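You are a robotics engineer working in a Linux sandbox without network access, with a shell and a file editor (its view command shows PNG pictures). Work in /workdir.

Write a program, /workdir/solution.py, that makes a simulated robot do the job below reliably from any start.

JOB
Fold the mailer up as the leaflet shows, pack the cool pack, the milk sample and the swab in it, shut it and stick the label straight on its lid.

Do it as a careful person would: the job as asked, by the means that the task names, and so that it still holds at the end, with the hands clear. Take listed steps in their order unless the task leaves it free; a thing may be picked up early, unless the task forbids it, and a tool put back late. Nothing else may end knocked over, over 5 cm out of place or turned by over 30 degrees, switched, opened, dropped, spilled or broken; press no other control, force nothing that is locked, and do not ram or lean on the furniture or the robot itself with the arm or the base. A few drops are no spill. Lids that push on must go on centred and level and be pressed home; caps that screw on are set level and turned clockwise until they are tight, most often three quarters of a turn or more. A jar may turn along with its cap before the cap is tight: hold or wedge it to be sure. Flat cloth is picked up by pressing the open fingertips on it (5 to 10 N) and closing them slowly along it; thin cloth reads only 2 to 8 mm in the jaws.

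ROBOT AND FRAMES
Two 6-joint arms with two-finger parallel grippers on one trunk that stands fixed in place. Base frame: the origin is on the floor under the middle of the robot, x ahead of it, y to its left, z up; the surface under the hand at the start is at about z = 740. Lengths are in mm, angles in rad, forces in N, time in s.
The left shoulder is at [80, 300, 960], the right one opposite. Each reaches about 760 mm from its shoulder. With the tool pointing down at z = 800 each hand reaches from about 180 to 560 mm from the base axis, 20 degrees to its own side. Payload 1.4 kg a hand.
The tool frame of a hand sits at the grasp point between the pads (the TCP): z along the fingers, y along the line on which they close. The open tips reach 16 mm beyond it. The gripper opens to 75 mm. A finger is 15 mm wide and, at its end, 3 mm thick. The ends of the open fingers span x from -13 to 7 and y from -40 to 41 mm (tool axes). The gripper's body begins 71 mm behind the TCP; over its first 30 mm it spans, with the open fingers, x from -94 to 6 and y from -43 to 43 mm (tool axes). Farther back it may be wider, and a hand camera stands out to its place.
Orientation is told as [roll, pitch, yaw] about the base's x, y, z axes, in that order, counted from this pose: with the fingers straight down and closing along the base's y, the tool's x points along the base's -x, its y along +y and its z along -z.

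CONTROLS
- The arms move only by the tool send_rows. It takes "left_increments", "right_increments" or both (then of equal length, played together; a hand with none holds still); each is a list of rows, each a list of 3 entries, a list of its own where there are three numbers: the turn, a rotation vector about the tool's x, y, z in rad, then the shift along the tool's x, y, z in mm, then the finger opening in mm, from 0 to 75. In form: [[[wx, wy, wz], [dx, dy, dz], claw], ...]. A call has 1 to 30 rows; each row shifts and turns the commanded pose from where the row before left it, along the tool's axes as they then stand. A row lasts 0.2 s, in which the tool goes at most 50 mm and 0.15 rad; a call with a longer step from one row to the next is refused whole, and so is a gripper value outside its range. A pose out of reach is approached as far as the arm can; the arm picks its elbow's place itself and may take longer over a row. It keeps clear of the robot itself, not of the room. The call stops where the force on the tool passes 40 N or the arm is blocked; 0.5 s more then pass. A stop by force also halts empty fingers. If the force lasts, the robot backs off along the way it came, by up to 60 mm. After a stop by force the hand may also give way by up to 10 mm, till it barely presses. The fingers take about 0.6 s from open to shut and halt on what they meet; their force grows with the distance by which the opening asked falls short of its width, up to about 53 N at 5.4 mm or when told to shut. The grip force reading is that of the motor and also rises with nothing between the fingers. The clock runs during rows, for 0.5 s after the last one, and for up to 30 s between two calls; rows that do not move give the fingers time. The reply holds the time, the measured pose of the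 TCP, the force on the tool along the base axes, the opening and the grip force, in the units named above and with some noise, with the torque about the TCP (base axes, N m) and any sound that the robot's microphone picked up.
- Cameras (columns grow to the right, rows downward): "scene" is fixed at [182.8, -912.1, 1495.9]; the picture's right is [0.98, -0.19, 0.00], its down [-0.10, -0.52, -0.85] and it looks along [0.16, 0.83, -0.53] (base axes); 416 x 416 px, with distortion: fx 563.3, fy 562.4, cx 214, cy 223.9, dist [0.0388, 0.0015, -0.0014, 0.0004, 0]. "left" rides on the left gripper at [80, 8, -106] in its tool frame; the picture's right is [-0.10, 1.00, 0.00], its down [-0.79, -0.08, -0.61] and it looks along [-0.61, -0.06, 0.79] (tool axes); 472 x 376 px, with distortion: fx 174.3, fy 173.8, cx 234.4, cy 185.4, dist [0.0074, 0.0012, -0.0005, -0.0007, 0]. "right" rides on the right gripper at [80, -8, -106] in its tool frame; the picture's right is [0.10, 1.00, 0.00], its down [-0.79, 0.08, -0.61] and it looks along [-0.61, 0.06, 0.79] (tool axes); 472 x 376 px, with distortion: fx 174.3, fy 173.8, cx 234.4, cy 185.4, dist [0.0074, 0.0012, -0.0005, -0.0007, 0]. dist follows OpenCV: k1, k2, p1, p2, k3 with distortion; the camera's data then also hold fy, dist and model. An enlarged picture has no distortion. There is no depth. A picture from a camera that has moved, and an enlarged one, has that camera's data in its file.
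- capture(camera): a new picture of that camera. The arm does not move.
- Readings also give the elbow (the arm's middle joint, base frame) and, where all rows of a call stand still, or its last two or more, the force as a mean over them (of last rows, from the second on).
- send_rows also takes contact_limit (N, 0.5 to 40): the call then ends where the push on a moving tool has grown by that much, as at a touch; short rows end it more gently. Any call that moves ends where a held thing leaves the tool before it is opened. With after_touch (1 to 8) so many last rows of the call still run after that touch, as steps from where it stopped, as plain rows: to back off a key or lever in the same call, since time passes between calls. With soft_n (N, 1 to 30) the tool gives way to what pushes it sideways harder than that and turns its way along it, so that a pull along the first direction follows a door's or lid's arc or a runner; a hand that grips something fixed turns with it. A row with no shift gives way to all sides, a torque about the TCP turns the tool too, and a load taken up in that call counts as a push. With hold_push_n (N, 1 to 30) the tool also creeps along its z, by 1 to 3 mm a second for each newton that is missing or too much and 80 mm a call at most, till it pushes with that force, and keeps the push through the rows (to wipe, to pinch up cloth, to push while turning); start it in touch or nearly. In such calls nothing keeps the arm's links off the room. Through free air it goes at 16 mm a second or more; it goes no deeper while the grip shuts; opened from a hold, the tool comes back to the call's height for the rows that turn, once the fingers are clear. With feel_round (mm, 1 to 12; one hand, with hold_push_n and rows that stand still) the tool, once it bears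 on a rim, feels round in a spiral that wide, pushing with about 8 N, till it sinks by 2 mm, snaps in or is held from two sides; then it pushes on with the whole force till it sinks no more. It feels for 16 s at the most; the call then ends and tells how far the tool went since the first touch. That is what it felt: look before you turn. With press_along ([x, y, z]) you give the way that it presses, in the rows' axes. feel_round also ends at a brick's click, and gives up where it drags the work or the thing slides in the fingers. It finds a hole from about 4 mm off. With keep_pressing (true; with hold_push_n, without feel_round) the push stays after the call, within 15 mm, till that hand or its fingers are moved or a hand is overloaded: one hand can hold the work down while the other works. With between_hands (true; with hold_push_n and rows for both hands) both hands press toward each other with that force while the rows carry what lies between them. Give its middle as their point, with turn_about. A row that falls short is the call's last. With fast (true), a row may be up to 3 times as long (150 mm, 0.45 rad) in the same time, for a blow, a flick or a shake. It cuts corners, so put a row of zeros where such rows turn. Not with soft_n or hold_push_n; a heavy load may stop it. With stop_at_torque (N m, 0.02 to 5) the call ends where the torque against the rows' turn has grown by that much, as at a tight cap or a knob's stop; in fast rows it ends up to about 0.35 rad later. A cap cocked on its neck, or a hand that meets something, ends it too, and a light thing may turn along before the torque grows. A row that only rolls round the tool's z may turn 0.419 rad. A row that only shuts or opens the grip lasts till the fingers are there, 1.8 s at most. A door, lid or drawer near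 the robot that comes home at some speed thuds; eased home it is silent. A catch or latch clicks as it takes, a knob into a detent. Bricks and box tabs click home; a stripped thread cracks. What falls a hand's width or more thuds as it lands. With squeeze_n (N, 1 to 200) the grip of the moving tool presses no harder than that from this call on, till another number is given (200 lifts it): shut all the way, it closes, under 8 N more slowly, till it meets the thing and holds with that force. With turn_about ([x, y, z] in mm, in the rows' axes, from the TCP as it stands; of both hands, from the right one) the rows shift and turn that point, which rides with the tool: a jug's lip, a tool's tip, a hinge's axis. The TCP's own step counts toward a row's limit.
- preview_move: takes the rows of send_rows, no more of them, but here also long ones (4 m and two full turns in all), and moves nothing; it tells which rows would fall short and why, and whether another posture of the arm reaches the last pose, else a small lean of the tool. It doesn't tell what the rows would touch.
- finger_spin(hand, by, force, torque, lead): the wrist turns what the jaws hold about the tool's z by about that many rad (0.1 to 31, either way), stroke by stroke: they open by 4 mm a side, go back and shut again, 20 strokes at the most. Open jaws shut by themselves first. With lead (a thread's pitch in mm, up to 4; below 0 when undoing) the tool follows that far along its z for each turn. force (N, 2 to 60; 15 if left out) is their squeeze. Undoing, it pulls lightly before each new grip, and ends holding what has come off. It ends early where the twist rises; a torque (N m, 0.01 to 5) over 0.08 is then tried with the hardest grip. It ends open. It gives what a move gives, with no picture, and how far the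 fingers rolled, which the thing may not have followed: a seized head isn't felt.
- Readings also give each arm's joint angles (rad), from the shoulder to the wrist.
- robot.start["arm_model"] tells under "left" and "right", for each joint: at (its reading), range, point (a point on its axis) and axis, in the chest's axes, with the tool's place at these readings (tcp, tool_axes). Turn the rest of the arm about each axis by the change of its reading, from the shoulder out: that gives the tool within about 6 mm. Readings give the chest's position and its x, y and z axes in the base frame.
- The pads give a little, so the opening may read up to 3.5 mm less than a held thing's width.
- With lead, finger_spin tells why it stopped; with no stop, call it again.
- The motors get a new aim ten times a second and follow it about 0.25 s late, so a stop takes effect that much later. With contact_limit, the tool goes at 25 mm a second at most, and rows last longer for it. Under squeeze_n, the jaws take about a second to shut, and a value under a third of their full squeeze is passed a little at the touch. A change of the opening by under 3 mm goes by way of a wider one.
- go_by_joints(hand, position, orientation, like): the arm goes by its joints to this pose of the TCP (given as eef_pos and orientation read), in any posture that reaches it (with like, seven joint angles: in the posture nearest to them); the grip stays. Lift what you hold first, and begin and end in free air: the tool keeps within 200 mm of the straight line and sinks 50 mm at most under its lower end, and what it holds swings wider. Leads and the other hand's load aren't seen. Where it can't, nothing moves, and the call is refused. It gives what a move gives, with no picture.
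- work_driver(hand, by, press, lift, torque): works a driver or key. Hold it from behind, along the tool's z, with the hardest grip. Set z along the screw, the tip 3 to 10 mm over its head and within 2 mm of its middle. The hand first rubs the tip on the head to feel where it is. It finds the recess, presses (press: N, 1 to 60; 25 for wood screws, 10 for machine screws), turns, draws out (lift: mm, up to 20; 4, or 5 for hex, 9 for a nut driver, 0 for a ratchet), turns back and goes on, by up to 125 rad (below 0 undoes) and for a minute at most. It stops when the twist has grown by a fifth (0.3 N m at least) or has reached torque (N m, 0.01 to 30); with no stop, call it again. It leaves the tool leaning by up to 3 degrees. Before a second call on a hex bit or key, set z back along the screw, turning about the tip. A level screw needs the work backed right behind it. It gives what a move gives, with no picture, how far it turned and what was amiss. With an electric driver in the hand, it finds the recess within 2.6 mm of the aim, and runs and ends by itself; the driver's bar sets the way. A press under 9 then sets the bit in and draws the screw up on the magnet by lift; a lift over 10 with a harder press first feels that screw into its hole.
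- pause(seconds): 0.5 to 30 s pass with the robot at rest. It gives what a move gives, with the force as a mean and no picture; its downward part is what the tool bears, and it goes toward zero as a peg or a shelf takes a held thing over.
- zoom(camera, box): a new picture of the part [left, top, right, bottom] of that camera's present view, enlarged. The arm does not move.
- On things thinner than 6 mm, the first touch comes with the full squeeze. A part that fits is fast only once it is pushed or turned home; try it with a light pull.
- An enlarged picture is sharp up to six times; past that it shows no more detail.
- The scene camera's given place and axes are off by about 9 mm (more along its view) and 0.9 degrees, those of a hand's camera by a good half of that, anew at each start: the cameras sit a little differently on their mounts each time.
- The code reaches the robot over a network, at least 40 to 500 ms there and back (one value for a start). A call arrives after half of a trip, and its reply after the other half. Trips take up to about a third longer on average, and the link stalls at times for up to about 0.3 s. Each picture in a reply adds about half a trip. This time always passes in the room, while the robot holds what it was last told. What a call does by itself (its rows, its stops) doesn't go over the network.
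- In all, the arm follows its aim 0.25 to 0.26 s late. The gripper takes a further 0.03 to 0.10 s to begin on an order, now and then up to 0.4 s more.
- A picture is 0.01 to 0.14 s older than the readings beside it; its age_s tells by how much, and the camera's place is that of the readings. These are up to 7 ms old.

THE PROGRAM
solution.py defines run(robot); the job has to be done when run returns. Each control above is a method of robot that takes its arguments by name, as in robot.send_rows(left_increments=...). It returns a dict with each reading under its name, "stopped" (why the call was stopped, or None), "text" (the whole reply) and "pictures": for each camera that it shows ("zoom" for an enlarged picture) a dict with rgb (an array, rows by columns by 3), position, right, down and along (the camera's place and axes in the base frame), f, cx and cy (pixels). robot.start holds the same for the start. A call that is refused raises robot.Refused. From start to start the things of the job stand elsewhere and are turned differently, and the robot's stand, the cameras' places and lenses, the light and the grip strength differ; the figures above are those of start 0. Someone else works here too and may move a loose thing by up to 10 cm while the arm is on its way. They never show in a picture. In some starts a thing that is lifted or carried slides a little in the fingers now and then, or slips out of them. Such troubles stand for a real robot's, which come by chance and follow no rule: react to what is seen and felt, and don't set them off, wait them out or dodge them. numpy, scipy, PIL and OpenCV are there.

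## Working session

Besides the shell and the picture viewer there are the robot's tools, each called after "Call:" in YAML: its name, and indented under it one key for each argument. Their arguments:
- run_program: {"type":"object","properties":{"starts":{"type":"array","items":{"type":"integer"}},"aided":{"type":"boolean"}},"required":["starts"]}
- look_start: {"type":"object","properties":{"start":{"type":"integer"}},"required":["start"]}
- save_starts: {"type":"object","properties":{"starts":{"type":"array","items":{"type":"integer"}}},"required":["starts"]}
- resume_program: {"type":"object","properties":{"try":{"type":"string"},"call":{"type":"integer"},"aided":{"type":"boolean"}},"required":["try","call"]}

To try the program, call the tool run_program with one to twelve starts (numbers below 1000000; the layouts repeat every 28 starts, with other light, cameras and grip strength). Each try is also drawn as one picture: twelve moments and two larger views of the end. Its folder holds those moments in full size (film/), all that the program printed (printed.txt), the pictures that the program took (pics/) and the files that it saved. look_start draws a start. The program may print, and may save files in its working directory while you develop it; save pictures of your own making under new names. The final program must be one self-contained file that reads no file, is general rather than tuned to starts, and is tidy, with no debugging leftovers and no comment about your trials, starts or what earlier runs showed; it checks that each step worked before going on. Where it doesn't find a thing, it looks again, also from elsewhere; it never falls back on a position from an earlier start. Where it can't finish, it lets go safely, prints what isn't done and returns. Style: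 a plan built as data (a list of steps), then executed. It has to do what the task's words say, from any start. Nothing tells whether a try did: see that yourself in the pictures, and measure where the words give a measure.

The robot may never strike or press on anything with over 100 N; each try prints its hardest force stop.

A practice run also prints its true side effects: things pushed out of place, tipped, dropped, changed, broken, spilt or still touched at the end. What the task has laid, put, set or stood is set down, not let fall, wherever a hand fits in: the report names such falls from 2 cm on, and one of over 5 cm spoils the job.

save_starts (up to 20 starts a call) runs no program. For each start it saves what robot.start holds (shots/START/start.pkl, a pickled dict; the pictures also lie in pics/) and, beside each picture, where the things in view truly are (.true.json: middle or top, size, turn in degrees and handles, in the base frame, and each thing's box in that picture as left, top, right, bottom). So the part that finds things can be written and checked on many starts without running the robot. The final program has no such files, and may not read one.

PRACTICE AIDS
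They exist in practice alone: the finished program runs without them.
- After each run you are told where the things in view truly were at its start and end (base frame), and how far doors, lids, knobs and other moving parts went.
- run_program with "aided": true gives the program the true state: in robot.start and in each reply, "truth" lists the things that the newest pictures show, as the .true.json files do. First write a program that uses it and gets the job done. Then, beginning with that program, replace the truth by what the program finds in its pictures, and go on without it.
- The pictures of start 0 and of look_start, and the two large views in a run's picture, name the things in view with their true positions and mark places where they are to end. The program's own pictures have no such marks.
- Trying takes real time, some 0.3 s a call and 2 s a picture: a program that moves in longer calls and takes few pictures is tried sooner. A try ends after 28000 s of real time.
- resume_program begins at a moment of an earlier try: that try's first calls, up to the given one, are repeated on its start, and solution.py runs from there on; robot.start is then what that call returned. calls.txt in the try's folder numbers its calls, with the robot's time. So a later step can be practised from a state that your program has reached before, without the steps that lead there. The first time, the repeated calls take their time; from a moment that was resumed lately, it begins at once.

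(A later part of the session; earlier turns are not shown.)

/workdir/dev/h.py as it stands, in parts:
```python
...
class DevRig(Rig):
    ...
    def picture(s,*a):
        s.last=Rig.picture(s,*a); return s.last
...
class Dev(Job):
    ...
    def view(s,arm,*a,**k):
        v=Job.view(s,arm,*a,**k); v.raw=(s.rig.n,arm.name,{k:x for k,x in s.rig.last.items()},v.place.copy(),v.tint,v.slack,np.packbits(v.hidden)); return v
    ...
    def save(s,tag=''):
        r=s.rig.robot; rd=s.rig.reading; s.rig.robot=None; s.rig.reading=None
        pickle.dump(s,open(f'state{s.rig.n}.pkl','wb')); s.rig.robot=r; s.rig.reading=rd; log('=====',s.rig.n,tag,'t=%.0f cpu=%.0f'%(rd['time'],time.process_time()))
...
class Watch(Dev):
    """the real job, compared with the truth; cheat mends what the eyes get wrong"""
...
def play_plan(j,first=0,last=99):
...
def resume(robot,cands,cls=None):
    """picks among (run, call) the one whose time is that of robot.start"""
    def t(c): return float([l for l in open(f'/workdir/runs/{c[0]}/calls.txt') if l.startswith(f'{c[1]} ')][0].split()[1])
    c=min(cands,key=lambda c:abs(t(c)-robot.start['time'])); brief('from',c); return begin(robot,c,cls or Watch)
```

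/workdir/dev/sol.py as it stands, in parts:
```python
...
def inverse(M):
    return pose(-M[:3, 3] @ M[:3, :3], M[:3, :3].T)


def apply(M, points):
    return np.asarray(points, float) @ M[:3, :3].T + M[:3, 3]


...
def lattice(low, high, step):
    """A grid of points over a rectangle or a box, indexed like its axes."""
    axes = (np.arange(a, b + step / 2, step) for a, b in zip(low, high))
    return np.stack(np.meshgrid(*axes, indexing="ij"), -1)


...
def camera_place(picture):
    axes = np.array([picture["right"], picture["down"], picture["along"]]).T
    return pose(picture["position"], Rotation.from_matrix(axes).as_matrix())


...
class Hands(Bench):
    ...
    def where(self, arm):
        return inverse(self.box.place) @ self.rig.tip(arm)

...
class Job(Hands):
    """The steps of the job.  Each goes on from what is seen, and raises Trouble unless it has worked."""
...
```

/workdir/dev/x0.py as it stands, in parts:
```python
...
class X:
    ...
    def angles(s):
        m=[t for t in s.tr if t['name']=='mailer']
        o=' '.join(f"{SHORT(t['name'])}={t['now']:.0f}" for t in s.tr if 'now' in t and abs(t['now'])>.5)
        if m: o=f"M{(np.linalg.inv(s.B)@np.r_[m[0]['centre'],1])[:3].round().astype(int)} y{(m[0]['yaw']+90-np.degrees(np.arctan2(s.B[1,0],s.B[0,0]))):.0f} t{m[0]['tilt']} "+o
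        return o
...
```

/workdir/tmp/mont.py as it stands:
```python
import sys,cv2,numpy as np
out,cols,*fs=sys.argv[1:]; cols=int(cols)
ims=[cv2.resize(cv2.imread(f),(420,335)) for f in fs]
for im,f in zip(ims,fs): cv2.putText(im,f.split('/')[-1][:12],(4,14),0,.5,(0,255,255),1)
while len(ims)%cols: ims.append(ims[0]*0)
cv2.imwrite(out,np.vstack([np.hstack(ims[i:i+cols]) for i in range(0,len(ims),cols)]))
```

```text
truly, at the start (base frame, mm): mailer middle [349.0, -43.0, 741.0], turned -87.0 degrees; cool pack middle [464.0, 271.0, 750.0], turned -148.0 degrees; mailer inside top [353.0, -42.0, 743.0], turned -87.0 degrees; milk sample middle [408.0, 379.0, 757.0], turned -151.0 degrees; swab middle [607.0, 174.0, 748.0], turned -168.0 degrees; label middle [401.0, -408.0, 815.0], turned -126.0 degrees; mailer left inner wall middle [339.0, 146.0, 741.0], turned to 0.0 degrees (shut 90.0, open 0.0); mailer front wall middle [260.0, -47.0, 741.0], turned to -0.0 degrees (shut 90.0, open 0.0); mailer left wall top middle [341.0, 113.0, 741.0], turned to 0.0 degrees (shut 90.0, open 0.0); mailer right front ear middle [267.0, -161.0, 741.0], turned to -0.0 degrees (shut 90.0, open 0.0); mailer left outer wall middle [343.0, 79.0, 741.0], turned to -0.0 degrees (shut 90.0, open 0.0); mailer left front ear middle [255.0, 66.0, 741.0], turned to -0.0 degrees (shut 90.0, open 0.0); mailer left back ear middle [431.0, 76.0, 741.0], turned to 0.0 degrees (shut 90.0, open 0.0); mailer right outer wall middle [355.0, -164.0, 741.0], turned to -0.0 degrees (shut 90.0, open 0.0); mailer right wall top middle [357.0, -198.0, 741.0], turned to 0.0 degrees (shut 90.0, open 0.0); mailer back wall middle [439.0, -38.0, 741.0], turned to -0.0 degrees (shut 90.0, open 0.0)
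truly, at the end (base frame, mm): mailer middle [372.0, 26.0, 780.0], turned -104.0 degrees; cool pack middle [565.0, 260.0, 750.0], turned -179.0 degrees; mailer inside top [376.0, 25.0, 779.0], turned -104.0 degrees; milk sample middle [408.0, 379.0, 757.0], turned -151.0 degrees; swab middle [521.0, 343.0, 748.0], turned -180.0 degrees; label middle [401.0, -408.0, 815.0], turned -126.0 degrees; mailer left inner wall middle [422.0, 207.0, 788.0], turned to 12.8 degrees (shut 90.0, open 0.0); mailer left front ear middle [385.0, 123.0, 835.0], turned to 68.6 degrees (shut 90.0, open 0.0); mailer left wall top middle [409.0, 177.0, 781.0], turned to 3.0 degrees (shut 90.0, open 0.0); mailer right wall top middle [372.0, -109.0, 817.0], turned to 43.6 degrees (shut 90.0, open 0.0); mailer right inner wall middle [394.0, -95.0, 838.0], turned to 34.6 degrees (shut 90.0, open 0.0); mailer left outer wall middle [401.0, 144.0, 781.0], turned to 0.3 degrees (shut 90.0, open 0.0); label feeder middle [432.0, -430.0, 777.0], turned -126.0 degrees; mailer right front ear middle [340.0, -63.0, 834.0], turned to 74.4 degrees (shut 90.0, open 0.0); mailer right outer wall middle [360.0, -85.0, 798.0], turned to 48.7 degrees (shut 90.0, open 0.0); mailer front wall middle [341.0, 34.0, 846.0], turned to 75.4 degrees (shut 90.0, open 0.0)
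truly, parts that move: mailer left inner wall turns from 90 (shut) to 0 (open) degrees: 0 at the start, 0 to 35.1 on the way, 12.8 at the end; mailer front wall turns from 90 (shut) to 0 (open) degrees: -0 at the start, -0 to 152.8 on the way, 75.4 at the end; mailer left wall top turns from 90 (shut) to 0 (open) degrees: 0 at the start, 0 to 16.9 on the way, 3 at the end; mailer right front ear turns from 90 (shut) to 0 (open) degrees: -0 at the start, -51.1 to 152.9 on the way, 74.4 at the end; mailer left outer wall turns from 90 (shut) to 0 (open) degrees: -0 at the start, -0 to 1.3 on the way, 0.3 at the end; mailer left front ear turns from 90 (shut) to 0 (open) degrees: -0 at the start, -51.1 to 144.6 on the way, 68.6 at the end; mailer left back ear turns from 90 (shut) to 0 (open) degrees: 0 at the start, 0 to 151.4 on the way, 74.5 at the end; mailer right outer wall turns from 90 (shut) to 0 (open) degrees: -0 at the start, -0 to 92.3 on the way, 48.7 at the end

start 25: the program ran to its end; ended at 1091 s after 612 calls; force stops 2, the hardest at 56 N; side effects: ms box left back ear is still touched; ms box left dust is still touched; picture: runs/079_start25/film.png
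truly, at the start (base frame, mm): mailer middle [430.0, 83.0, 741.0], turned -113.0 degrees; cool pack middle [614.0, 325.0, 750.0], turned 0.0 degrees; mailer inside top [434.0, 81.0, 743.0], turned -113.0 degrees; milk sample middle [425.0, 420.0, 757.0], turned -167.0 degrees; swab middle [504.0, 513.0, 748.0], turned 65.0 degrees; label middle [509.0, -223.0, 815.0], turned -116.0 degrees; black lead middle [388.0, -430.0, 743.0]; mailer left front ear middle [393.0, 222.0, 741.0], turned to -0.0 degrees (shut 90.0, open 0.0); red lead middle [388.0, -540.0, 743.0]; black plug middle [507.0, -396.0, 746.0], turned -90.0 degrees; mailer left inner wall middle [503.0, 257.0, 741.0], turned to 0.0 degrees (shut 90.0, open 0.0); mailer left wall top middle [490.0, 226.0, 741.0], turned to 0.0 degrees (shut 90.0, open 0.0); mailer left outer wall middle [477.0, 195.0, 741.0], turned to -0.0 degrees (shut 90.0, open 0.0); black plug middle [507.0, -464.0, 746.0], turned -90.0 degrees; mailer front wall middle [348.0, 117.0, 741.0], turned to 0.0 degrees (shut 90.0, open 0.0); red plug middle [507.0, -506.0, 746.0], turned -90.0 degrees
truly, at the end (base frame, mm): mailer middle [321.0, 222.0, 830.0], turned -42.0 degrees; cool pack middle [614.0, 325.0, 750.0], turned 0.0 degrees; mailer inside top [325.0, 224.0, 832.0], turned -42.0 degrees; milk sample middle [425.0, 420.0, 757.0], turned -167.0 degrees; swab middle [504.0, 513.0, 748.0], turned 65.0 degrees; label middle [509.0, -223.0, 815.0], turned -116.0 degrees; mailer left back ear middle [325.0, 302.0, 937.0], turned to 30.0 degrees (shut 90.0, open 0.0); mailer left lid wing middle [405.0, 313.0, 981.0], turned to -2.9 degrees (shut 90.0, open 0.0); mailer left wall top middle [241.0, 292.0, 942.0], turned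 to 9.5 degrees (shut 90.0, open 0.0); mailer left outer wall middle [257.0, 279.0, 916.0], turned to 7.9 degrees (shut 90.0, open 0.0); mailer left inner wall middle [229.0, 298.0, 973.0], turned to 8.4 degrees (shut 90.0, open 0.0); mailer left front ear middle [258.0, 226.0, 908.0], turned to 84.2 degrees (shut 90.0, open 0.0); mailer back wall middle [390.0, 260.0, 858.0], turned to 47.0 degrees (shut 90.0, open 0.0); mailer lid middle [459.0, 263.0, 912.0], turned to -2.7 degrees (shut 90.0, open 0.0); mailer front wall middle [287.0, 165.0, 843.0], turned to 87.0 degrees (shut 90.0, open 0.0); mailer tuck flap middle [526.0, 266.0, 963.0], turned to 0.0 degrees (shut 90.0, open 0.0)
truly, parts that move: mailer left front ear turns from 90 (shut) to 0 (open) degrees: -0 at the start, -32.2 to 144.3 on the way, 84.2 at the end; mailer left inner wall turns from 90 (shut) to 0 (open) degrees: 0 at the start, -0.1 to 23.5 on the way, 8.4 at the end; mailer left wall top turns from 90 (shut) to 0 (open) degrees: 0 at the start, -0.6 to 26.1 on the way, 9.5 at the end; mailer left outer wall turns from 90 (shut) to 0 (open) degrees: -0 at the start, -0.1 to 43.3 on the way, 7.9 at the end; mailer front wall turns from 90 (shut) to 0 (open) degrees: 0 at the start, 0 to 148 on the way, 87 at the end; mailer right inner wall turns from 90 (shut) to 0 (open) degrees: 0 at the start, -0.4 to 44.4 on the way, 23 at the end; mailer right front ear turns from 90 (shut) to 0 (open) degrees: -0 at the start, -32.2 to 148.3 on the way, 86.8 at the end; mailer back wall turns from 90 (shut) to 0 (open) degrees: -0 at the start, -0 to 91.8 on the way, 47 at the end

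start 4: the program ran to its end; ended at 850 s after 487 calls; force stops 1, the hardest at 40 N; side effects: none; picture: runs/079_start4/film.png
truly, at the start (base frame, mm): mailer middle [255.0, 9.0, 741.0], turned -81.0 degrees; cool pack middle [357.0, 257.0, 750.0], turned 172.0 degrees; mailer inside top [259.0, 10.0, 743.0], turned -81.0 degrees; milk sample middle [493.0, 211.0, 757.0], turned -135.0 degrees; swab middle [452.0, 363.0, 748.0], turned 145.0 degrees; label middle [485.0, -282.0, 815.0], turned -130.0 degrees; mailer right outer wall middle [273.0, -111.0, 741.0], turned to -0.0 degrees (shut 90.0, open 0.0); mailer right wall top middle [278.0, -144.0, 741.0], turned to 0.0 degrees (shut 90.0, open 0.0); mailer right back ear middle [359.0, -90.0, 741.0], turned to 0.0 degrees (shut 90.0, open 0.0); mailer back wall middle [343.0, 23.0, 741.0], turned to -0.0 degrees (shut 90.0, open 0.0); mailer right front ear middle [185.0, -116.0, 741.0], turned to -0.0 degrees (shut 90.0, open 0.0); mailer front wall middle [167.0, -4.0, 741.0], turned to 0.0 degrees (shut 90.0, open 0.0); mailer right inner wall middle [283.0, -177.0, 741.0], turned to 0.0 degrees (shut 90.0, open 0.0); mailer right lid wing middle [447.0, -65.0, 741.0], turned to 0.0 degrees (shut 90.0, open 0.0); mailer lid middle [430.0, 36.0, 741.0], turned to -0.0 degrees (shut 90.0, open 0.0); mailer left outer wall middle [237.0, 129.0, 741.0], turned to -0.0 degrees (shut 90.0, open 0.0)
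truly, at the end (base frame, mm): mailer middle [336.0, 5.0, 741.0], turned -56.0 degrees; cool pack middle [309.0, 336.0, 750.0], turned 180.0 degrees; mailer inside top [339.0, 7.0, 743.0], turned -56.0 degrees; milk sample middle [569.0, 316.0, 757.0], turned -45.0 degrees; swab middle [452.0, 363.0, 748.0], turned 145.0 degrees; label middle [485.0, -282.0, 815.0], turned -130.0 degrees; label feeder middle [514.0, -306.0, 777.0], turned -130.0 degrees; mailer left lid wing middle [428.0, 189.0, 742.0], turned to 0.0 degrees (shut 90.0, open 0.0); mailer left back ear middle [347.0, 149.0, 742.0], turned to 0.0 degrees (shut 90.0, open 0.0); mailer right front ear middle [325.0, -138.0, 742.0], turned to 0.1 degrees (shut 90.0, open 0.0); mailer left inner wall middle [232.0, 162.0, 742.0], turned to 0.0 degrees (shut 90.0, open 0.0); mailer right inner wall middle [440.0, -152.0, 742.0], turned to 0.2 degrees (shut 90.0, open 0.0); mailer left wall top middle [250.0, 135.0, 742.0], turned to 0.1 degrees (shut 90.0, open 0.0); mailer right wall top middle [422.0, -124.0, 742.0], turned to 0.4 degrees (shut 90.0, open 0.0); black plug middle [407.0, -496.0, 746.0], turned -90.0 degrees; mailer left outer wall middle [269.0, 106.0, 742.0], turned to 0.0 degrees (shut 90.0, open 0.0)
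truly, parts that move: mailer right outer wall turns from 90 (shut) to 0 (open) degrees: -0 at the start, -0 to 0.1 on the way, 0 at the end; mailer right wall top turns from 90 (shut) to 0 (open) degrees: 0 at the start, 0 to 0.6 on the way, 0.4 at the end; mailer right back ear turns from 90 (shut) to 0 (open) degrees: 0 at the start, 0 to 0.2 on the way, 0.1 at the end; mailer back wall turns from 90 (shut) to 0 (open) degrees: -0 at the start, -0 to -0 on the way, 0 at the end; mailer right front ear turns from 90 (shut) to 0 (open) degrees: -0 at the start, -0 to 0.1 on the way, 0.1 at the end; mailer front wall turns from 90 (shut) to 0 (open) degrees: 0 at the start, 0 to 1.2 on the way, 0.2 at the end; mailer right inner wall turns from 90 (shut) to 0 (open) degrees: 0 at the start, 0 to 0.3 on the way, 0.2 at the end; mailer right lid wing turns from 90 (shut) to 0 (open) degrees: 0 at the start, 0 to 0.1 on the way, 0 at the end
```

```bash
cd /workdir; python tmp/tr.py 079; cat /tmp/ready.txt
```

```text
== 079_start0 22:39 last#21@602 slides6: #0 5 left camera has seen too little of blank @ calibrate_arms<calibrate_arms ; #21 618 look UNSURE (115.7,-7.8,-7.3) drift116 lid=52 tuck=46 | err back-9 lid+45 tuck+39 lfe- ; #21 618 lid stands at only 52 degrees @ check<shut_lid+ ; #21 692 look (0.8,0.3,-0.5) drift13 lid=54 tuck=44 | err tuck+16 lbe-5 rbe-5 FIX ; #21 692 lid stands at only 54 degrees @ check<shut_lid+ ; GAVE UP ; END cpu114
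== 079_start4 22:30 last#2@186 slides10: #2 221 (stopped in row 21 (right hand): force on tool passed its limit at 40 N (readings are from after stop) @ < ; #2 231 look UNSURE (-53.6,32,-18.9) drift62 | err FIX ; #2 369 front still lies on table @ check_raised<lift_front++ ; GAVE UP ; END cpu85 
== 079_start5 22:36 last#15@594 slides3: #12 501 (stopped in row 4 (left hand): force on tool passed its limit at 40 N (readings are from after stop) @<bo ; #12 512 look (1.4,-0.3,0.2) drift2 ro=0 rt=8 ri=5 | err rt-9 ri+10 FIX ; #14 561 (stopped in row 4 (left hand): force on tool passed its limit at 57 N (readings are from after stop) @<go+ ; #14 594 look UNSURE (-15.7,65.1,-1.5) drift67 lo=90 lt=27 li=8 | err tuck+5 lbe+10 lt+63 li+82 ; #15 616 look UNSURE (17,178.4,-10.6) drift179 | err lo+29 lt+62 li+82 FIX ; #15 619 there is no way to grip cool pack @ grasp_for<approach<carry<carry<pack+++ ; GAVE UP ; END cpu88 
== 079_start6 22:34 last#13@427 slides3: #12 427 look (0.3,-0.5,0.1) drift1 ro=0 rt=0 ri=17 | err front-5 rt+10 ri-12 FIX ; #13 465 (stopped in row 3 (right hand): force on tool passed its limit at 42 N (readings are from after stop) @<g ; #13 476 look (1.4,-0.9,0.2) drift22 ro=51 rt=19 ri=18 | err lbe-7 rt+13 ri-11 FIX ; #13 484 look UNSURE (18.6,-9.2,12.9) drift21 back=47 | err back+41 lbe-14 FIX ; #13 491 (stopped in row 6 (right hand): force on tool passed its limit at 47 N (readings are from after stop) @<g ; #13 502 look (-0.4,-18.1,-0) drift3 ro=52 rt=27 ri=18 | err back+21 lbe-9 ro+15 ri-8 FIX ; #13 526 right hand can't reach [294. -40. 811.] @ command<stand_strip<close_side ; #13 534 look (-0,-16.7,0.4) drift2 ro=51 rt=27 ri=18 | err back+26 lbe-8 ro+15 ri-10 FIX ; #13 573 look (-1.2,3.8,-0) drift0 back=91 | err ro+38 FIX ; #13 583 (stopped in row 6 (right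 hand): force on tool passed its limit at 46 N (readings are from after stop) @<g ; GAVE UP ; END cpu70 
== 079_start8 22:41 last#13@453 slides2: #2 190 front still lies on table @ check_raised<lift_front+ ; #12 429 right inner still lies on table @ check_raised<lift_side ; #13 492 (stopped in row 4 (right hand): force on tool passed its limit at 54 N (readings are from after stop) @<g ; #13 503 look (0.5,-14.7,0.6) drift27 ro=52 rt=45 ri=5 | err back-5 lid+4 lbe-8 ro+11 FIX ; #13 525 look (4.2,-2.9,1.8) drift17 back=45 | err lbe-13 FIX ; #13 532 (stopped in row 6 (right hand): force on tool passed its limit at 52 N (readings are from after stop) @<g ; #13 543 look (-0.2,1.2,-0.2) drift9 ro=53 rt=44 ri=2 | err back+39 lbe-6 ri+11 FIX ; #13 573 look UNSURE (-9.6,28.8,-13.2) drift30 ro=64 rt=56 ri=44 | err lbe+15 rfe+6 ro+26 rt+34 ; #13 596 look (1.2,-0.1,0.5) drift13 ro=13 rt=51 ri=44 | err lbe-10 rfe+12 rbe+18 rt+15 ri-12 F ; #13 620 look (-1.6,2,-0.9) drift8 ro=12 rt=55 ri=48 | err rfe+12 ro-4 ri+12 FIX ; #13 628 right outer stands at only 6 degrees @ check<close_side ; #13 665 look (1.8,0.7,-0.1) drift5 ro=12 rt=51 ri=47 | err rbe-9 ri+11 FIX ; #13 689 look (1.3,1.5,0.3) drift2 ro=13 rt=102 ri=80 | err rfe-20 rbe-11 ro-5 rt-44 ri-22 FIX ; #13 693 (stopped in row 9 (right hand): force on tool passed its limit at 44 N (readings are from after stop) @<g ; GAVE UP ; END cpu103
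== 079_start9 22:38 last#14@460 slides3: #2 216 (out of reach) @<lift_off<prise<lift_front ; #13 450 (out of reach) @<release<close_side ; #14 473 (stopped in row 4 (left hand): force on tool passed its limit at 56 N (readings are from after stop) @<go ; #14 484 look (-0.3,1.4,0.2) drift18 lo=52 lt=22 li=15 | err tuck+6 lbe+8 lt+14 li-16 FIX ; #14 496 (stopped in row 4 (left hand): force on tool passed its limit at 49 N (readings are from after stop) @<go ; #14 507 look (-0.1,1.4,0.3) drift12 lo=52 lt=49 li=15 | err lt-13 li+15 FIX ; #14 532 look (-0.8,-5.9,0.1) drift16 lo=57 lt=53 li=51 | err lo-14 lt-12 li+12 FIX ; #14 553 look (-0.5,0.4,0.3) drift11 lo=53 lt=48 li=62 | err lt-10 li-55 FIX ; #14 567 (stopped in row 22 (left hand): force on tool passed its limit at 41 N (readings are from after stop) @<g ; #14 578 look (-0.9,1.2,-0.1) drift7 lo=44 lt=41 li=61 | err li-38 FIX ; #14 594 (stopped in row 14 (left hand): force on tool passed its limit at 43 N (readings are from after stop) @<g ; GAVE UP ; END cpu73 
== 079_start10 22:33 last#13@400 slides1: #13 423 (stopped in row 3 (right hand): force on tool passed its limit at 53 N (readings are from after stop) @<g ; #13 434 look (0.8,-6.2,0.2) drift23 ro=52 rt=20 ri=17 | err front-4 lbe-11 rt+8 FIX ; #13 449 (stopped in row 6 (right hand): force on tool passed its limit at 49 N (readings are from after stop) @<g ; #13 496 look (3.9,-1,3.4) drift22 back=51 | err lbe-14 rt+8 FIX ; #13 498 right hand can't reach [275.  -7. 798.] @ command<stand_strip<close_side ; #13 516 right hand can't reach [276. -12. 791.] @ command<stand_strip<close_side ; GAVE UP ; END cpu68 
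== 079_start12 22:52 last#14@539 slides3: #2 206 front still lies on table @ check_raised<lift_front ; #13 477 (out of reach) @<release<close_side ; #13 492 (stopped in row 7 (right hand): force on tool passed its limit at 40 N (readings are from after stop) @<t ; #13 531 (stopped in row 23 (left hand): force on tool passed its limit at 40 N (readings are from after stop) @<t ; #14 565 look (-2.4,2.3,0.2) drift3 lo=3 lt=8 li=66 | err lfe+81 lbe+14 lo+28 lt+13 li-57 rfe-5 ; #14 587 look (-2.3,1.8,-0.2) drift5 lo=3 lt=8 li=67 | err li-64 FIX ; #14 609 look (-0.9,0.6,0.1) drift7 lo=3 lt=8 li=67 | err li-64 FIX ; #14 616 look (-0.2,0.9,0.1) drift1 back=84 lo=3 lt=8 li=67 | err lt+31 li-38 FIX ; #14 616 left outer stands at only 3 degrees @ check<close_side ; #14 648 look (-1.8,0.5,0.2) drift8 lo=3 lt=8 li=67 | err lo+88 lt+83 li+23 FIX ; #14 670 look (-0.8,0.9,0.2) drift8 lo=3 lt=8 li=67 | err lo+7 lt+36 li-49 FIX ; #14 687 (stopped in row 22 (left hand): force on tool passed its limit at 44 N (readings are from after stop) @<g ; #14 698 look (-0.2,1.2,-0) drift9 lo=3 lt=8 li=67 | err lt+28 li-36 FIX ; #14 724 look (-2.2,1,0.3) drift4 lo=3 lt=8 li=67 | err lo+88 lt+83 li+23 FIX ; #14 746 look (-2.1,2,0.4) drift6 lo=3 lt=8 li=67 | err lo+26 lt+21 li-63 FIX ; #14 768 look (-1.8,1.8,-0.1) drift5 lo=3 lt=8 li=67 | err li-64 FIX ; #14 775 look (0.4,2.2,0.3) drift0 back=84 lo=3 lt=8 li=67 | err lt+30 li-37 FIX ; #14 775 left outer stands at only 3 degrees @ check<close_side ; #14 807 look (-2.4,1.1,0.3) drift4 lo=3 lt=8 li=67 | err lo+88 lt+82 li+23 FIX ; #14 829 look (-2.5,2.1,0.3) drift5 lo=3 lt=8 li=67 | err lo+26 lt+25 li-60 FIX ; #14 851 look (-2.8,1.7,-0) drift4 lo=3 lt=8 li=67 | err lo+19 lt+27 li-57 FIX ; #14 858 look (0,2.1,0.3) drift0 back=84 lo=3 lt=8 li=67 | err lt+29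 li-36 FIX ; #14 858 left outer stands at only 3 degrees @ check<close_side ; GAVE UP ; END cpu91 
== 079_start14 22:37 last#13@418 slides4: #4 220 look UNSURE (19,-12.5,-21.2) drift23 | err FIX ; #13 442 (stopped in row 4 (right hand): force on tool passed its limit at 52 N (readings are from after stop) @<g ; #13 453 look (0.7,-13.9,0.7) drift26 ro=51 rt=20 ri=17 | err front-4 lbe-11 lt+8 li-9 ro+7 FIX ; #13 475 look UNSURE (19,-9.5,12.4) drift21 back=45 | err back+43 lbe-14 FIX ; #13 482 (stopped in row 7 (right hand): force on tool passed its limit at 41 N (readings are from after stop) @<g ; #13 503 right hand can't reach [283.   3. 788.] @ command<stand_strip<close_side ; #13 581 (stopped in row 4 (right hand): force on tool passed its limit at 46 N (readings are from after stop) @<g ; GAVE UP ; END cpu75 
== 079_start18 22:35 last#14@552 slides10: #13 527 (stopped in row 4 (right hand): force on tool passed its limit at 43 N (readings are from after stop) @<g ; #13 537 look UNSURE (-7.1,-88.3,10.9) drift89 ro=90 rt=26 ri=8 | err back+40 lbe-10 lt+8 rbe-7 ; #14 565 (stopped in row 4 (left hand): force on tool passed its limit at 40 N (readings are from after stop) @<go ; #14 575 look UNSURE (-19.4,64.5,-3.6) drift67 lo=52 lt=39 li=9 | err back-4 lfe-6 lbe-23 lo+38 ; #14 585 (stopped in row 7 (left hand): force on tool passed its limit at 45 N (readings are from after stop) @<go ; #14 595 look (-0.9,0.7,0.3) drift36 lo=52 lt=39 li=9 | err lbe+11 lt-10 li+11 FIX ; #14 605 (stopped in row 4 (left hand): force on tool passed its limit at 43 N (readings are from after stop) @<go ; #14 616 look (-1.4,1.1,0.4) drift9 lo=47 lt=36 li=8 | err lbe+5 li+15 FIX ; #14 641 (stopped in row 7 (left hand): force on tool passed its limit at 43 N (readings are from after stop) @<go ;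 GAVE UP ; END cpu77 
== 079_start22 22:37 last#13@382 slides2: #13 405 (stopped in row 4 (right hand): force on tool passed its limit at 44 N (readings are from after stop) @<g ; #13 416 look (0.2,-14.4,0.5) drift23 ro=52 rt=22 ri=15 | err lbe-12 ro+11 rt-17 ri+10 FIX ; #13 424 look (5.8,-3.2,3.8) drift22 back=46 | err lbe-14 FIX ; #13 431 (stopped in row 6 (right hand): force on tool passed its limit at 44 N (readings are from after stop) @<g ; #13 442 look (-1,-15,-0.1) drift9 ro=52 rt=24 ri=15 | err back+20 lbe-12 ro+13 FIX ; #13 511 look (-5,-4.8,2.4) drift4 ro=12 rt=23 ri=13 | err front+6 lbe-9 rfe+55 rt+10 FIX ; #13 543 right outer stands at only 9 degrees @ check<close_side ; #13 567 (stopped in row 8 (right hand): force on tool passed its limit at 52 N (readings are from after stop) @<g ; GAVE UP ; END cpu81 
== 079_start25 22:36 last#13@495 slides6: #2 192 front still lies on table @ check_raised<lift_front+ ; #13 519 (stopped in row 4 (right hand): force on tool passed its limit at 54 N (readings are from after stop) @<g ; #13 530 look UNSURE (-2.3,2.1,-5.1) drift3 ro=43 rt=30 ri=8 | err lfe+7 lbe-5 ro+47 rt+60 ri+8 ; #13 533 left hand missed card @ pinch<swing_back<raise_back<close_side ; #13 540 look UNSURE (-10,30.7,-4) drift32 | err front-7 lfe-9 FIX ; #13 543 left hand missed card @ pinch<swing_back<raise_back<close_side ; #13 550 look UNSURE (-52.7,-119.4,-29.1) drift131 | err front+21 back+43 lfe-34 FIX ; #13 565 look UNSURE (6,-89.4,-24.3) drift90 | err front-20 back+8 lfe+35 lbe+9 lo-19 ro-5 FIX ; #13 588 look (-0.3,4.8,0) drift1 back=80 | err ro+39 FIX ; #13 598 (stopped in row 8 (right hand): force on tool passed its limit at 56 N (readings are from after stop) @<g ; GAVE UP ; END cpu76 
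== 4 e 150 (254,9,8) #2C cool #2C milk #2C swab #2S(370,135,20) #7S(320,15,0) #13M(370,90,0) #14M(370,90,0) #15C cool #15C cool
    FAIL #15 Trouble: the cool pack isn't in the box @ pack < <module> cpu 35
== 2 e 100 (289,-56,-49) #2C cool #2C swab #2S(273,81,-13) #2S(340,135,5) #13S(320,120,5) #13C milk #13M(360,90,-5) #14C milk #14M(360,90,-5) #17C swab #22S(380,0,20)
    FAIL #22 NoRoute: the right hand can't reach [ 191. -497.  844.] @ command < <genexpr> < route < travel < travel < stick_label < <module> cpu 109
== 3 e 250 (378,-65,7)
    FAIL #2 Trouble: there is no way to grip the cool pack @ grasp_for < approach < carry < carry < clear_away < make_ready < <module> cpu 1
== 5 e 150 (282,-74,-14) #2C cool #2C milk #2C swab #2S(370,135,20) #7S(320,15,0) #13M(370,15,0) #14M(370,15,0) #17C swab cpu 62
== 6 e 250 (361,-111,-5) #2C cool #2C milk #2C swab #2S(390,15,0) #13M(390,15,0) #14M(390,15,0) #22S(380,0,20) #22M(380,0,20) cpu 58
== 7 e 200 (391,-42,7) #2S(370,15,0) #13M(370,15,0) #14M(370,15,0) #15C cool #22S(380,0,20) #22M(380,0,20) cpu 56
== 8 e 250 (426,-50,16) #13S(370,15,0) #13M(370,45,0) #14M(370,45,0) cpu 63
== 9 e 300 (464,15,-32) #2C milk #2C swab #2S(440,15,0) #13S(380,15,0) #13M(380,15,0) #14M(380,15,0) cpu 72
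== 10 e 200 (320,-18,-14) #2C cool #2C milk #2S(370,15,0) #13M(370,15,0) #14M(370,15,0) cpu 66
== 11 e 200 (355,-66,-23) #2C cool #2C swab #2S(370,15,0) #13M(370,30,0) #14M(370,30,0) cpu 59
== 12 e 200 (355,21,17) #2C milk #2C swab #12S(370,45,0) #13M(370,90,0) #14M(370,90,0) cpu 62
== 13 e 150 (344,-38,-37) #2C cool #2C milk #2C swab #2S(321,77,0) #2S(370,135,20) #7S(320,15,0) #13M(370,15,0) #14M(370,15,0) #17C swab #22S(380,0,20) #22M(380,0,20) cpu 66
== 14 e 250 (424,53,36) #4C cool #4S(370,15,0) #13M(370,15,0) #14M(370,15,0) cpu 58
== 15 e 250 (333,-85,0) #2C cool #2C milk #2C swab #2S(390,15,0) #13M(390,15,0) #14M(390,15,0) cpu 59
== 16 e 300 (431,68,-34) #2C cool #2S(440,15,0) #13S(380,15,0) #13M(380,15,0) #14M(380,15,0) cpu 70
== 17 e 200 (337,-146,-9) #2C cool #2C swab #2S(370,15,0) #13M(370,15,0) #14M(370,15,0) cpu 64
== 18 e 200 (497,70,-167) #2C milk #2C swab #2S(471,59,154) #2S(446,48,115) #2S(420,37,77) #2S(395,26,38) #4S(370,15,0) #12S(360,15,0) #13M(360,15,0) #14M(360,15,0) cpu 76
== 19 e 200 (331,-69,-13) #2C cool #2C milk #2C swab #2S(370,15,0) #13M(370,15,0) #14M(370,15,0) cpu 57
== 20 e 200 (322,-101,0) #2C cool #2C milk #2C swab #2S(370,15,0) #13M(370,15,0) #14M(370,15,0) cpu 63
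== 21 e 200 (354,-102,-1) #13S(370,15,0) #13M(370,15,0) #14M(370,15,0) #22S(380,0,20) #22M(380,0,20) cpu 63
== 22 e 250 (349,-42,3) #2C cool #2C swab #2S(390,15,0) #13M(390,15,0) #14M(390,15,0) cpu 71
== 23 e 250 (414,66,-28) #2C milk #2S(390,15,0) #9S(370,30,0) #13M(370,30,0) #14M(370,30,0) cpu 66
== 24 e 150 (286,-107,-16) #2C cool #2C milk #2C swab #2S(370,135,20) #7S(320,15,0) #13M(370,15,0) #14M(370,15,0) #17C swab cpu 64
== 25 e 250 (430,83,-22) #2C cool #2S(390,15,0) #9S(370,45,0) #12S(340,0,0) #13M(350,15,0) #14M(350,15,0) cpu 83
== 26 e 150 (396,40,-63) #2C cool #2C milk #2C swab #2S(336,48,-30) #2S(318,106,3) #2S(370,135,20) #7S(320,15,0) #13M(370,15,0) #14M(370,15,0) #17C swab cpu 68
== 27 e 150 (273,-5,-22) #2C cool #2C milk #2C swab #2S(370,135,20) #7S(320,15,0) #13M(370,15,0) #14M(370,15,0) #17C swab #22S(380,0,20) #22M(380,0,20) cpu 72
== 0 e 200 (293,23,-7) #2S(370,15,0) #9C cool #9S(370,75,0) #12S(330,15,0) #13M(350,30,0) #14M(350,30,0) cpu 82
== 1 e 150 (327,-89,-4) #2C cool #2C milk #2C swab #2S(370,135,20) #7S(320,15,0) #13M(370,15,0) #14M(370,15,0) #17C swab cpu 64
```

```bash
cd /workdir; for s in 10 14 22 6 8 25; do echo == $s; awk '/^## 13 raise/{f=1} f{print} /TROUBLE/{if(f) exit}' runs/079_start$s/log.txt | tail -n 7 | cut -c1-150; done; echo == 0; awk '/^## 13 raise/{f=1} f{print} /^## 15/{exit}' runs/079_start0/log.txt | grep -E "strip|heard|hold_back" | cut -c1-150
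```

```text
== 10
418 stand_strip r[-9 -95 75]e[-1 2 1]g15.8 | M(-3,1,-3) lbe=80
419 stand_strip r[-11 -85 69]e[-3 3 4]g16.0 | M(-4,3,-3) rt=26 rbe=92 ri=34 rfe=92 rw=-2
420 hold_back l[25 95 41]e[1 4 1]g1.9 | M(-4,4,-3) rbe=98 ri=31 rfe=98 lbe=81
421 roll_strip r[-6 -74 61]e[2 12 14]d41g16.0 | M(1,14,-2) rt=37 rbe=110 rfe=110 lbe=83
 !! ['stopped in row 3 (right hand): the force on the tool passed its limit at 53 N (the readings are from after the stop); the commanded pose is now 
423 roll_strip r[5 -60 71]e[0 0 0]g26.1 | t1 M(8,22,-2) rt=39 rbe=98 ri=29 rfe=98 lbe=85
## TROUBLE 423 sol.Trouble: a move ended early (stopped in row 3 (right hand): the force on the tool passed its limit at 53 N (the readings are from a
== 14
437 stand_strip r[-8 -94 74]e[-0 3 0]g15.9 | M(-6,1,-5) lbe=81
438 stand_strip r[-9 -83 68]e[-1 5 4]g16.2 | M(-7,3,-6) rfe=94 rt=25 ri=33 rbe=94
439 hold_back l[24 93 36]e[-3 6 -3]g2.0 | M(-5,5,-6) rfe=96 ri=31 rbe=96
440 roll_strip r[-6 -75 60]e[2 11 12]d41g16.1 | M(-2,12,-5) rfe=109 rt=37 lbe=84 rbe=109
 !! ['stopped in row 4 (right hand): the force on the tool passed its limit at 52 N (the readings are from after the stop); the commanded pose is now 
442 roll_strip r[8 -60 69]e[0 0 0]g26.1 | t1 M(6,20,-4) rfe=101 rt=42 rbe=101
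## TROUBLE 442 sol.Trouble: a move ended early (stopped in row 4 (right hand): the force on the tool passed its limit at 52 N (the readings are from a
== 22
400 stand_strip r[-11 -95 75]e[-3 2 2]g16.4 | M(-4,-0,-5) rfe=90 lbe=82 rt=8 rbe=90
401 stand_strip r[-12 -85 69]e[-4 2 5]g16.7 | M(-5,1,-6) rt=29 ri=29
402 hold_back l[27 91 41]e[1 5 2]g2.2 | M(-5,3,-5) rfe=95 ri=26 rbe=96
403 roll_strip r[-8 -74 62]e[0 12 14]d40g16.7 | M(-0,12,-4) rfe=110 lbe=84 rt=39 rbe=110
 !! ['stopped in row 4 (right hand): the force on the tool passed its limit at 44 N (the readings are from after the stop); the commanded pose is now 
405 roll_strip r[3 -61 70]e[0 0 0]g26.1 | t1 M(6,20,-4) rfe=102 rt=43 rbe=102
## TROUBLE 405 sol.Trouble: a move ended early (stopped in row 4 (right hand): the force on the tool passed its limit at 44 N (the readings are from a
== 6
460 stand_strip r[-9 -96 75]e[-1 2 2]g15.7 | M(0,1,-2) rw=-4
461 stand_strip r[-10 -85 68]e[-2 2 4]g15.8 | M(-0,1,-2) rt=23 ri=37
462 hold_back l[31 95 43]e[5 4 4]g1.8 | M(-0,3,-2) rfe=92 ri=34 lbe=78 rbe=92
463 roll_strip r[-5 -76 61]e[3 10 14]d39g16.0 | M(4,11,-1) rfe=109 rt=35 lbe=80 rbe=109
 !! ['stopped in row 3 (right hand): the force on the tool passed its limit at 42 N (the readings are from after the stop); the commanded pose is now 
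465 roll_strip r[6 -62 70]e[0 0 0]g25.6 | t1 M(12,20,-0) rfe=100 rt=38 ri=32 lbe=82 rbe=100
## TROUBLE 465 sol.Trouble: a move ended early (stopped in row 3 (right hand): the force on the tool passed its limit at 42 N (the readings are from a
== 8
487 stand_strip r[-8 -99 65]e[0 -2 -8]d12g16.3 | t1 M(-2,2,-2) lbe=76 rw=-5
488 stand_strip r[-4 -90 60]e[4 -3 -4]g16.4 | M(1,7,-2) rfe=94 ro=90 rt=19 rbe=93 rw=-8
489 hold_back l[27 103 39]e[-1 6 -0]g1.9 | M(2,10,-2) rfe=97 rbe=97 lbe=78
490 roll_strip r[-2 -78 55]e[6 8 7]d35g16.9 | M(6,20,-2) rfe=108 rt=54 rbe=113 lbe=80 rw=-1
 !! ['stopped in row 4 (right hand): the force on the tool passed its limit at 54 N (the readings are from after the stop); the commanded pose is now 
492 roll_strip r[11 -69 61]e[0 0 0]g25.8 | t1 M(15,32,-1) rfe=99 rt=64 ri=3 rbe=102 lbe=83
## TROUBLE 492 sol.Trouble: a move ended early (stopped in row 4 (right hand): the force on the tool passed its limit at 54 N (the readings are from a
== 25
514 stand_strip r[-9 -99 79]e[-1 -2 5]g16.0 | M(-5,-2,-3) lbe=77 ro=88 rt=11
515 stand_strip r[-8 -87 73]e[0 1 9]d13g16.4 | M(-5,-1,-3) ri=18 ro=90 rt=27
516 hold_back l[24 95 40]e[-1 2 1]g2.2 | M(-5,-1,-3) 
517 roll_strip r[-3 -76 66]e[5 9 19]d40g15.1 | M(-1,8,-2) ri=9 rfe=98 rt=47 rbe=99
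 !! ['stopped in row 4 (right hand): the force on the tool passed its limit at 54 N (the readings are from after the stop); the commanded pose is now 
519 roll_strip r[4 -62 72]e[0 0 0]g25.9 | M(4,15,-1) lbe=80 rt=53 rbe=104
## TROUBLE 519 sol.Trouble: a move ended early (stopped in row 4 (right hand): the force on the tool passed its limit at 54 N (the readings are from a
== 0
442 hold_back l[26 97 39]e[2 -0 1]d40g2.1 | t1 M(8,-7,4) lbe=71
448 stand_strip r[-7 -150 82]e[1 -2 -0] | t1 M(-2,2,-1) ro=38 rt=15 ri=23 lbe=72
449 stand_strip r[0 -94 62]e[8 7 17]d16g16.3 | M(2,9,-1) ro=88 rfe=89 rt=8 ri=13
450 stand_strip r[-8 -96 75]e[0 1 2]g16.1 | M(1,2,-1) ro=90
451 stand_strip r[-8 -86 68]e[-0 2 4]g16.2 | M(2,2,-1) rt=34 ri=27
452 hold_back l[32 100 44]e[7 4 4]g2.1 | M(2,3,-1) rfe=91 rt=36 rbe=92 ri=24
453 roll_strip r[-8 -85 49]e[0 1 2]d29g17.3 | M(2,4,-1) rfe=90 rt=99 rbe=90 ri=48
 !! ['heard: click, click']
455 roll_strip r[-6 -86 16]e[2 1 5]d17g9.8 | M(4,5,1) rt=80 ri=101
456 lock_strip r[-8 -87 76]e[0 -1 -0]g21.9 | M(3,3,0) rt=81 ri=98
457 lock_strip r[-7 -87 69]e[1 -2 2]g2.4 | M(2,3,-0) 
458 lock_strip r[-11 -88 63]e[-3 -3 1]d34g2.0 | M(2,3,0) rt=90 ri=89
460 hold_back l[31 82 44]e[6 3 4]g2.1 | M(-0,0,-2) lbe=99
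474 stand_strip l[-6 152 83]e[2 5 0] | t1 li=28 lt=16 lo=38
475 stand_strip l[-6 101 49]e[2 0 5]g15.9 | li=14 lt=6 front=88 lo=90 lfe=90
476 stand_strip l[-8 97 75]e[-0 0 1]g15.9 | 
477 stand_strip l[-9 87 68]e[-1 -1 4]g17.0 | li=26 lt=31
478 roll_strip l[-5 85 54]e[3 -1 6]d27g16.0 | M(1,-2,-0) li=37 lt=92 lfe=98 lbe=93
 !! ['heard: click, click']
480 roll_strip l[-8 87 14]e[-0 1 3]d14g10.0 | M(2,-2,-1) li=98 lt=82 lfe=90 lbe=90
481 lock_strip l[-7 88 76]e[1 2 -0]g22.2 | M(3,-2,-1) 
482 lock_strip l[-7 88 68]e[1 2 1]g2.5 | M(3,-2,-1) 
483 lock_strip l[-11 88 61]e[-3 3 -1]d33g2.5 | M(3,-2,-1) li=90 lt=90
```

```bash
cd /workdir; cat > solution.py <<'EOF'
import sys; sys.path.insert(0,'/workdir/dev')
from h import *
import h
from PIL import Image
def snap(j,tag):
    r=j.rig; s=1 if j.left.engaged and j.where(j.left)[2,3]>0 and abs(j.where(j.left)[0,3])<20 and j.box.angles['outer',-1]>78 else -1
    pts=apply(j.box.place,lattice((-45,86*s-35,30),(45,86*s+35,100),10).reshape(-1,3))
    for a in j.arm.values():
        j.view(a,pts); Image.fromarray(r.last['rgb']).save(f's{tag}_{a.name}.png')
    p=r.lens['scene']; L=apply(inverse(camera_place(p)),pts); px=L[:,:2]/L[:,2:]*p['f']+(p['cx'],p['cy']); m=px.mean(0)
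    Image.fromarray(r.picture('scene',np.r_[m-35,m+35])['rgb']).save(f's{tag}_scene.png')
@guarded
def run(robot):
    j=resume(robot,[('079_start10',400),('079_start25',495),('072_start1',512)]); j.rig.chop=1; j.rig.only=['roll_strip','stand_strip']
    sol.TRIES=1; sol.ROUNDS=1
    go=Job.go; k=[0]
    def go2(s,arm,path,step=30):
        go(s,arm,path,step)
        if sys._getframe(1).f_code.co_name in('stand_strip','roll_strip'):
            k[0]+=1
            if k[0] in(2,4,5): snap(s,k[0])
    Watch.go=go2
    play_plan(j,13,14)
EOF
```

```text
(no output)
```

Call:
resume_program:
  try: "079_start10"
  call: 400
  aided: true

```text
start 10: the program ran to its end; ended at 842 s after 52 calls; force stops 1, the hardest at 45 N; side effects: none; picture: runs/080_start10/film.png
truly, at the start (base frame, mm): mailer middle [320.0, -18.0, 741.0], turned -105.0 degrees; cool pack middle [420.0, 240.0, 750.0], turned 73.0 degrees; mailer inside top [324.0, -19.0, 743.0], turned -105.0 degrees; milk sample middle [519.0, 135.0, 757.0], turned -55.0 degrees; swab middle [599.0, 239.0, 748.0], turned -113.0 degrees; label middle [535.0, -385.0, 815.0], turned -75.0 degrees; mailer right outer wall middle [289.0, -135.0, 741.0], turned to -0.0 degrees (shut 90.0, open 0.0); mailer right wall top middle [280.0, -168.0, 741.0], turned to 0.0 degrees (shut 90.0, open 0.0); mailer right back ear middle [376.0, -150.0, 741.0], turned to 0.0 degrees (shut 90.0, open 0.0); mailer right inner wall middle [271.0, -200.0, 741.0], turned to 0.0 degrees (shut 90.0, open 0.0); mailer right front ear middle [206.0, -105.0, 741.0], turned to -0.0 degrees (shut 90.0, open 0.0); mailer back wall middle [407.0, -41.0, 741.0], turned to -0.0 degrees (shut 90.0, open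 0.0); mailer front wall middle [234.0, 5.0, 741.0], turned to 0.0 degrees (shut 90.0, open 0.0); mailer right lid wing middle [466.0, -163.0, 741.0], turned to 0.0 degrees (shut 90.0, open 0.0); mailer left front ear middle [264.0, 115.0, 741.0], turned to -0.0 degrees (shut 90.0, open 0.0); mailer lid middle [492.0, -64.0, 741.0], turned to -0.0 degrees (shut 90.0, open 0.0)
truly, at the end (base frame, mm): mailer middle [372.0, 37.0, 741.0], turned -95.0 degrees; cool pack middle [406.0, 339.0, 750.0], turned 1.0 degrees; mailer inside top [376.0, 36.0, 743.0], turned -95.0 degrees; milk sample middle [523.0, 262.0, 757.0], turned -54.0 degrees; swab middle [599.0, 239.0, 748.0], turned -113.0 degrees; label middle [535.0, -385.0, 815.0], turned -75.0 degrees; mailer left inner wall middle [390.0, 223.0, 751.0], turned to 13.3 degrees (shut 90.0, open 0.0); mailer right inner wall middle [360.0, -94.0, 826.0], turned to 17.0 degrees (shut 90.0, open 0.0); mailer left wall top middle [387.0, 192.0, 742.0], turned to 4.5 degrees (shut 90.0, open 0.0); mailer left front ear middle [348.0, 129.0, 771.0], turned to 85.2 degrees (shut 90.0, open 0.0); mailer left outer wall middle [384.0, 158.0, 742.0], turned to 0.1 degrees (shut 90.0, open 0.0); mailer right wall top middle [360.0, -92.0, 793.0], turned to 21.0 degrees (shut 90.0, open 0.0); mailer left back ear middle [442.0, 120.0, 781.0], turned to 84.7 degrees (shut 90.0, open 0.0); mailer left lid wing middle [525.0, 125.0, 826.0], turned to 0.1 degrees (shut 90.0, open 0.0); mailer right outer wall middle [362.0, -73.0, 766.0], turned to 51.6 degrees (shut 90.0, open 0.0); mailer right lid wing middle [506.0, -78.0, 825.0], turned to -1.3 degrees (shut 90.0, open 0.0)
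truly, parts that move: mailer right outer wall turns from 90 (shut) to 0 (open) degrees: -0 at the start, -1 to 91 on the way, 51.6 at the end; mailer right wall top turns from 90 (shut) to 0 (open) degrees: 0 at the start, 0 to 41.9 on the way, 21 at the end; mailer right back ear turns from 90 (shut) to 0 (open) degrees: 0 at the start, 0 to 151.1 on the way, 89.2 at the end; mailer right inner wall turns from 90 (shut) to 0 (open) degrees: 0 at the start, 0 to 37.5 on the way, 17 at the end; mailer right front ear turns from 90 (shut) to 0 (open) degrees: -0 at the start, -49.6 to 150.7 on the way, 89 at the end; mailer back wall turns from 90 (shut) to 0 (open) degrees: -0 at the start, -0 to 91 on the way, 44.4 at the end; mailer front wall turns from 90 (shut) to 0 (open) degrees: 0 at the start, 0 to 152.3 on the way, 90 at the end; mailer right lid wing turns from 90 (shut) to 0 (open) degrees: 0 at the start, -2.1 to 0.3 on the way, -1.3 at the end
```

```bash
cd /workdir; cat runs/080*/log.txt | cut -c1-170 | tail -n +12; cd runs/080*; python ../../tmp/mont.py /tmp/m.png 3 s2_left.png s2_right.png s2_scene.png s4_left.png s4_right.png s4_scene.png s5_left.png s5_right.png s5_scene.png
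```

```text
417 go2 r[-9 -214 6]e[-1 -4 -0] | M(-2,-1,-1) 
418 go2 r[-9 -205 25]e[-1 -4 -2] | M(-2,-1,-1) rt=8 ri=27
419 go2 r[-9 -191 50]e[-1 -2 0] | M(-2,-1,-0) ro=9 rt=12 ri=32
420 go2 r[-8 -174 69]e[-0 -2 -0] | M(-3,-0,-1) ro=19 rt=14 ri=35
421 go2 r[-7 -147 83]e[1 0 0] | M(-3,-0,-1) ro=42 rt=12 ri=29
422 go2 r[-8 -125 80]e[0 -1 1] | M(-3,-0,-1) ro=62 rt=8 ri=23
423 go2 r[-6 -108 59]e[2 4 8]g15.8 | M(-4,-0,-1) ro=84 rt=4 ri=17
424 go2 r[-5 -97 55]e[3 5 11]g15.9 | M(-2,4,-1) ro=90 lbe=78
425 go2 r[-5 -97 55]e[3 5 11]g15.9 | M(-2,4,-1) 
429 go2 r[-8 -100 66]e[0 0 1]g15.8 | M(-3,0,-2) 
430 go2 r[-9 -96 74]e[-1 1 1]g15.8 | M(-4,1,-3) lbe=79
431 go2 r[-10 -90 73]e[-2 1 1]g15.7 | M(-5,1,-3) rt=12 ri=26 rw=-2
432 go2 r[-10 -85 68]e[-2 2 4]g16.1 | M(-5,2,-3) rt=27 rbe=92 ri=33 rfe=92
436 go2 l[25 95 40]e[1 4 1]g2.0 | M(-4,4,-3) rbe=96 ri=30 rfe=95
437 go2 r[-6 -79 67]e[2 8 12]d32g16.1 | M(-2,8,-2) rt=31 rbe=98 rfe=98 lbe=82
438 go2 r[-5 -75 61]e[3 11 14]d41g16.0 | M(-0,12,-2) rt=38 rbe=110 rfe=110
 !! ['stopped in row 4 (right hand): the force on the tool passed its limit at 45 N (the readings are from after the stop); the commanded pose is now the measured one']
443 go2 r[7 -59 70]e[0 0 0]g25.9 | t1 M(8,22,-1) rt=42 rbe=100 rfe=100 lbe=84
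## TROUBLE 443 sol.Trouble: a move ended early (stopped in row 4 (right hand): the force on the tool passed its limit at 45 N (the readings are from after the stop); the 
## GAVE UP
===== 443 end t=824 cpu=5
444 go2 r[10 -59 73]e[3 -0 3]g41.9 | t1 M(8,22,-1) rt=40 rbe=94 rfe=94
445 go2 r[4 -64 130]e[-4 -5 -10]g42.0 | t1 M(5,19,-2) rt=22 ri=18
446 go2 l[-1 112 90]e[-1 -3 -1]g18.1 | M(2,22,-2) ro=66 rbe=89 rfe=89
449 travel l[-49 283 210]e[0 -2 -0]g18.1 | M(3,22,-3) back=44
452 travel r[-20 -315 210]e[-1 0 -0]g42.0 | M(3,23,-3) ro=52
## END cpu5 floor=0 front=90 back=44 lid=0 tuck=-0 lfe=85 lbe=85 lw=0 lo=0 lt=4 li=13 rfe=89 rbe=89 rw=-1 ro=52 rt=21 ri=17 cool(5.1,304.3,6.4) milk(128.8,238.6,-48.6) sw
```

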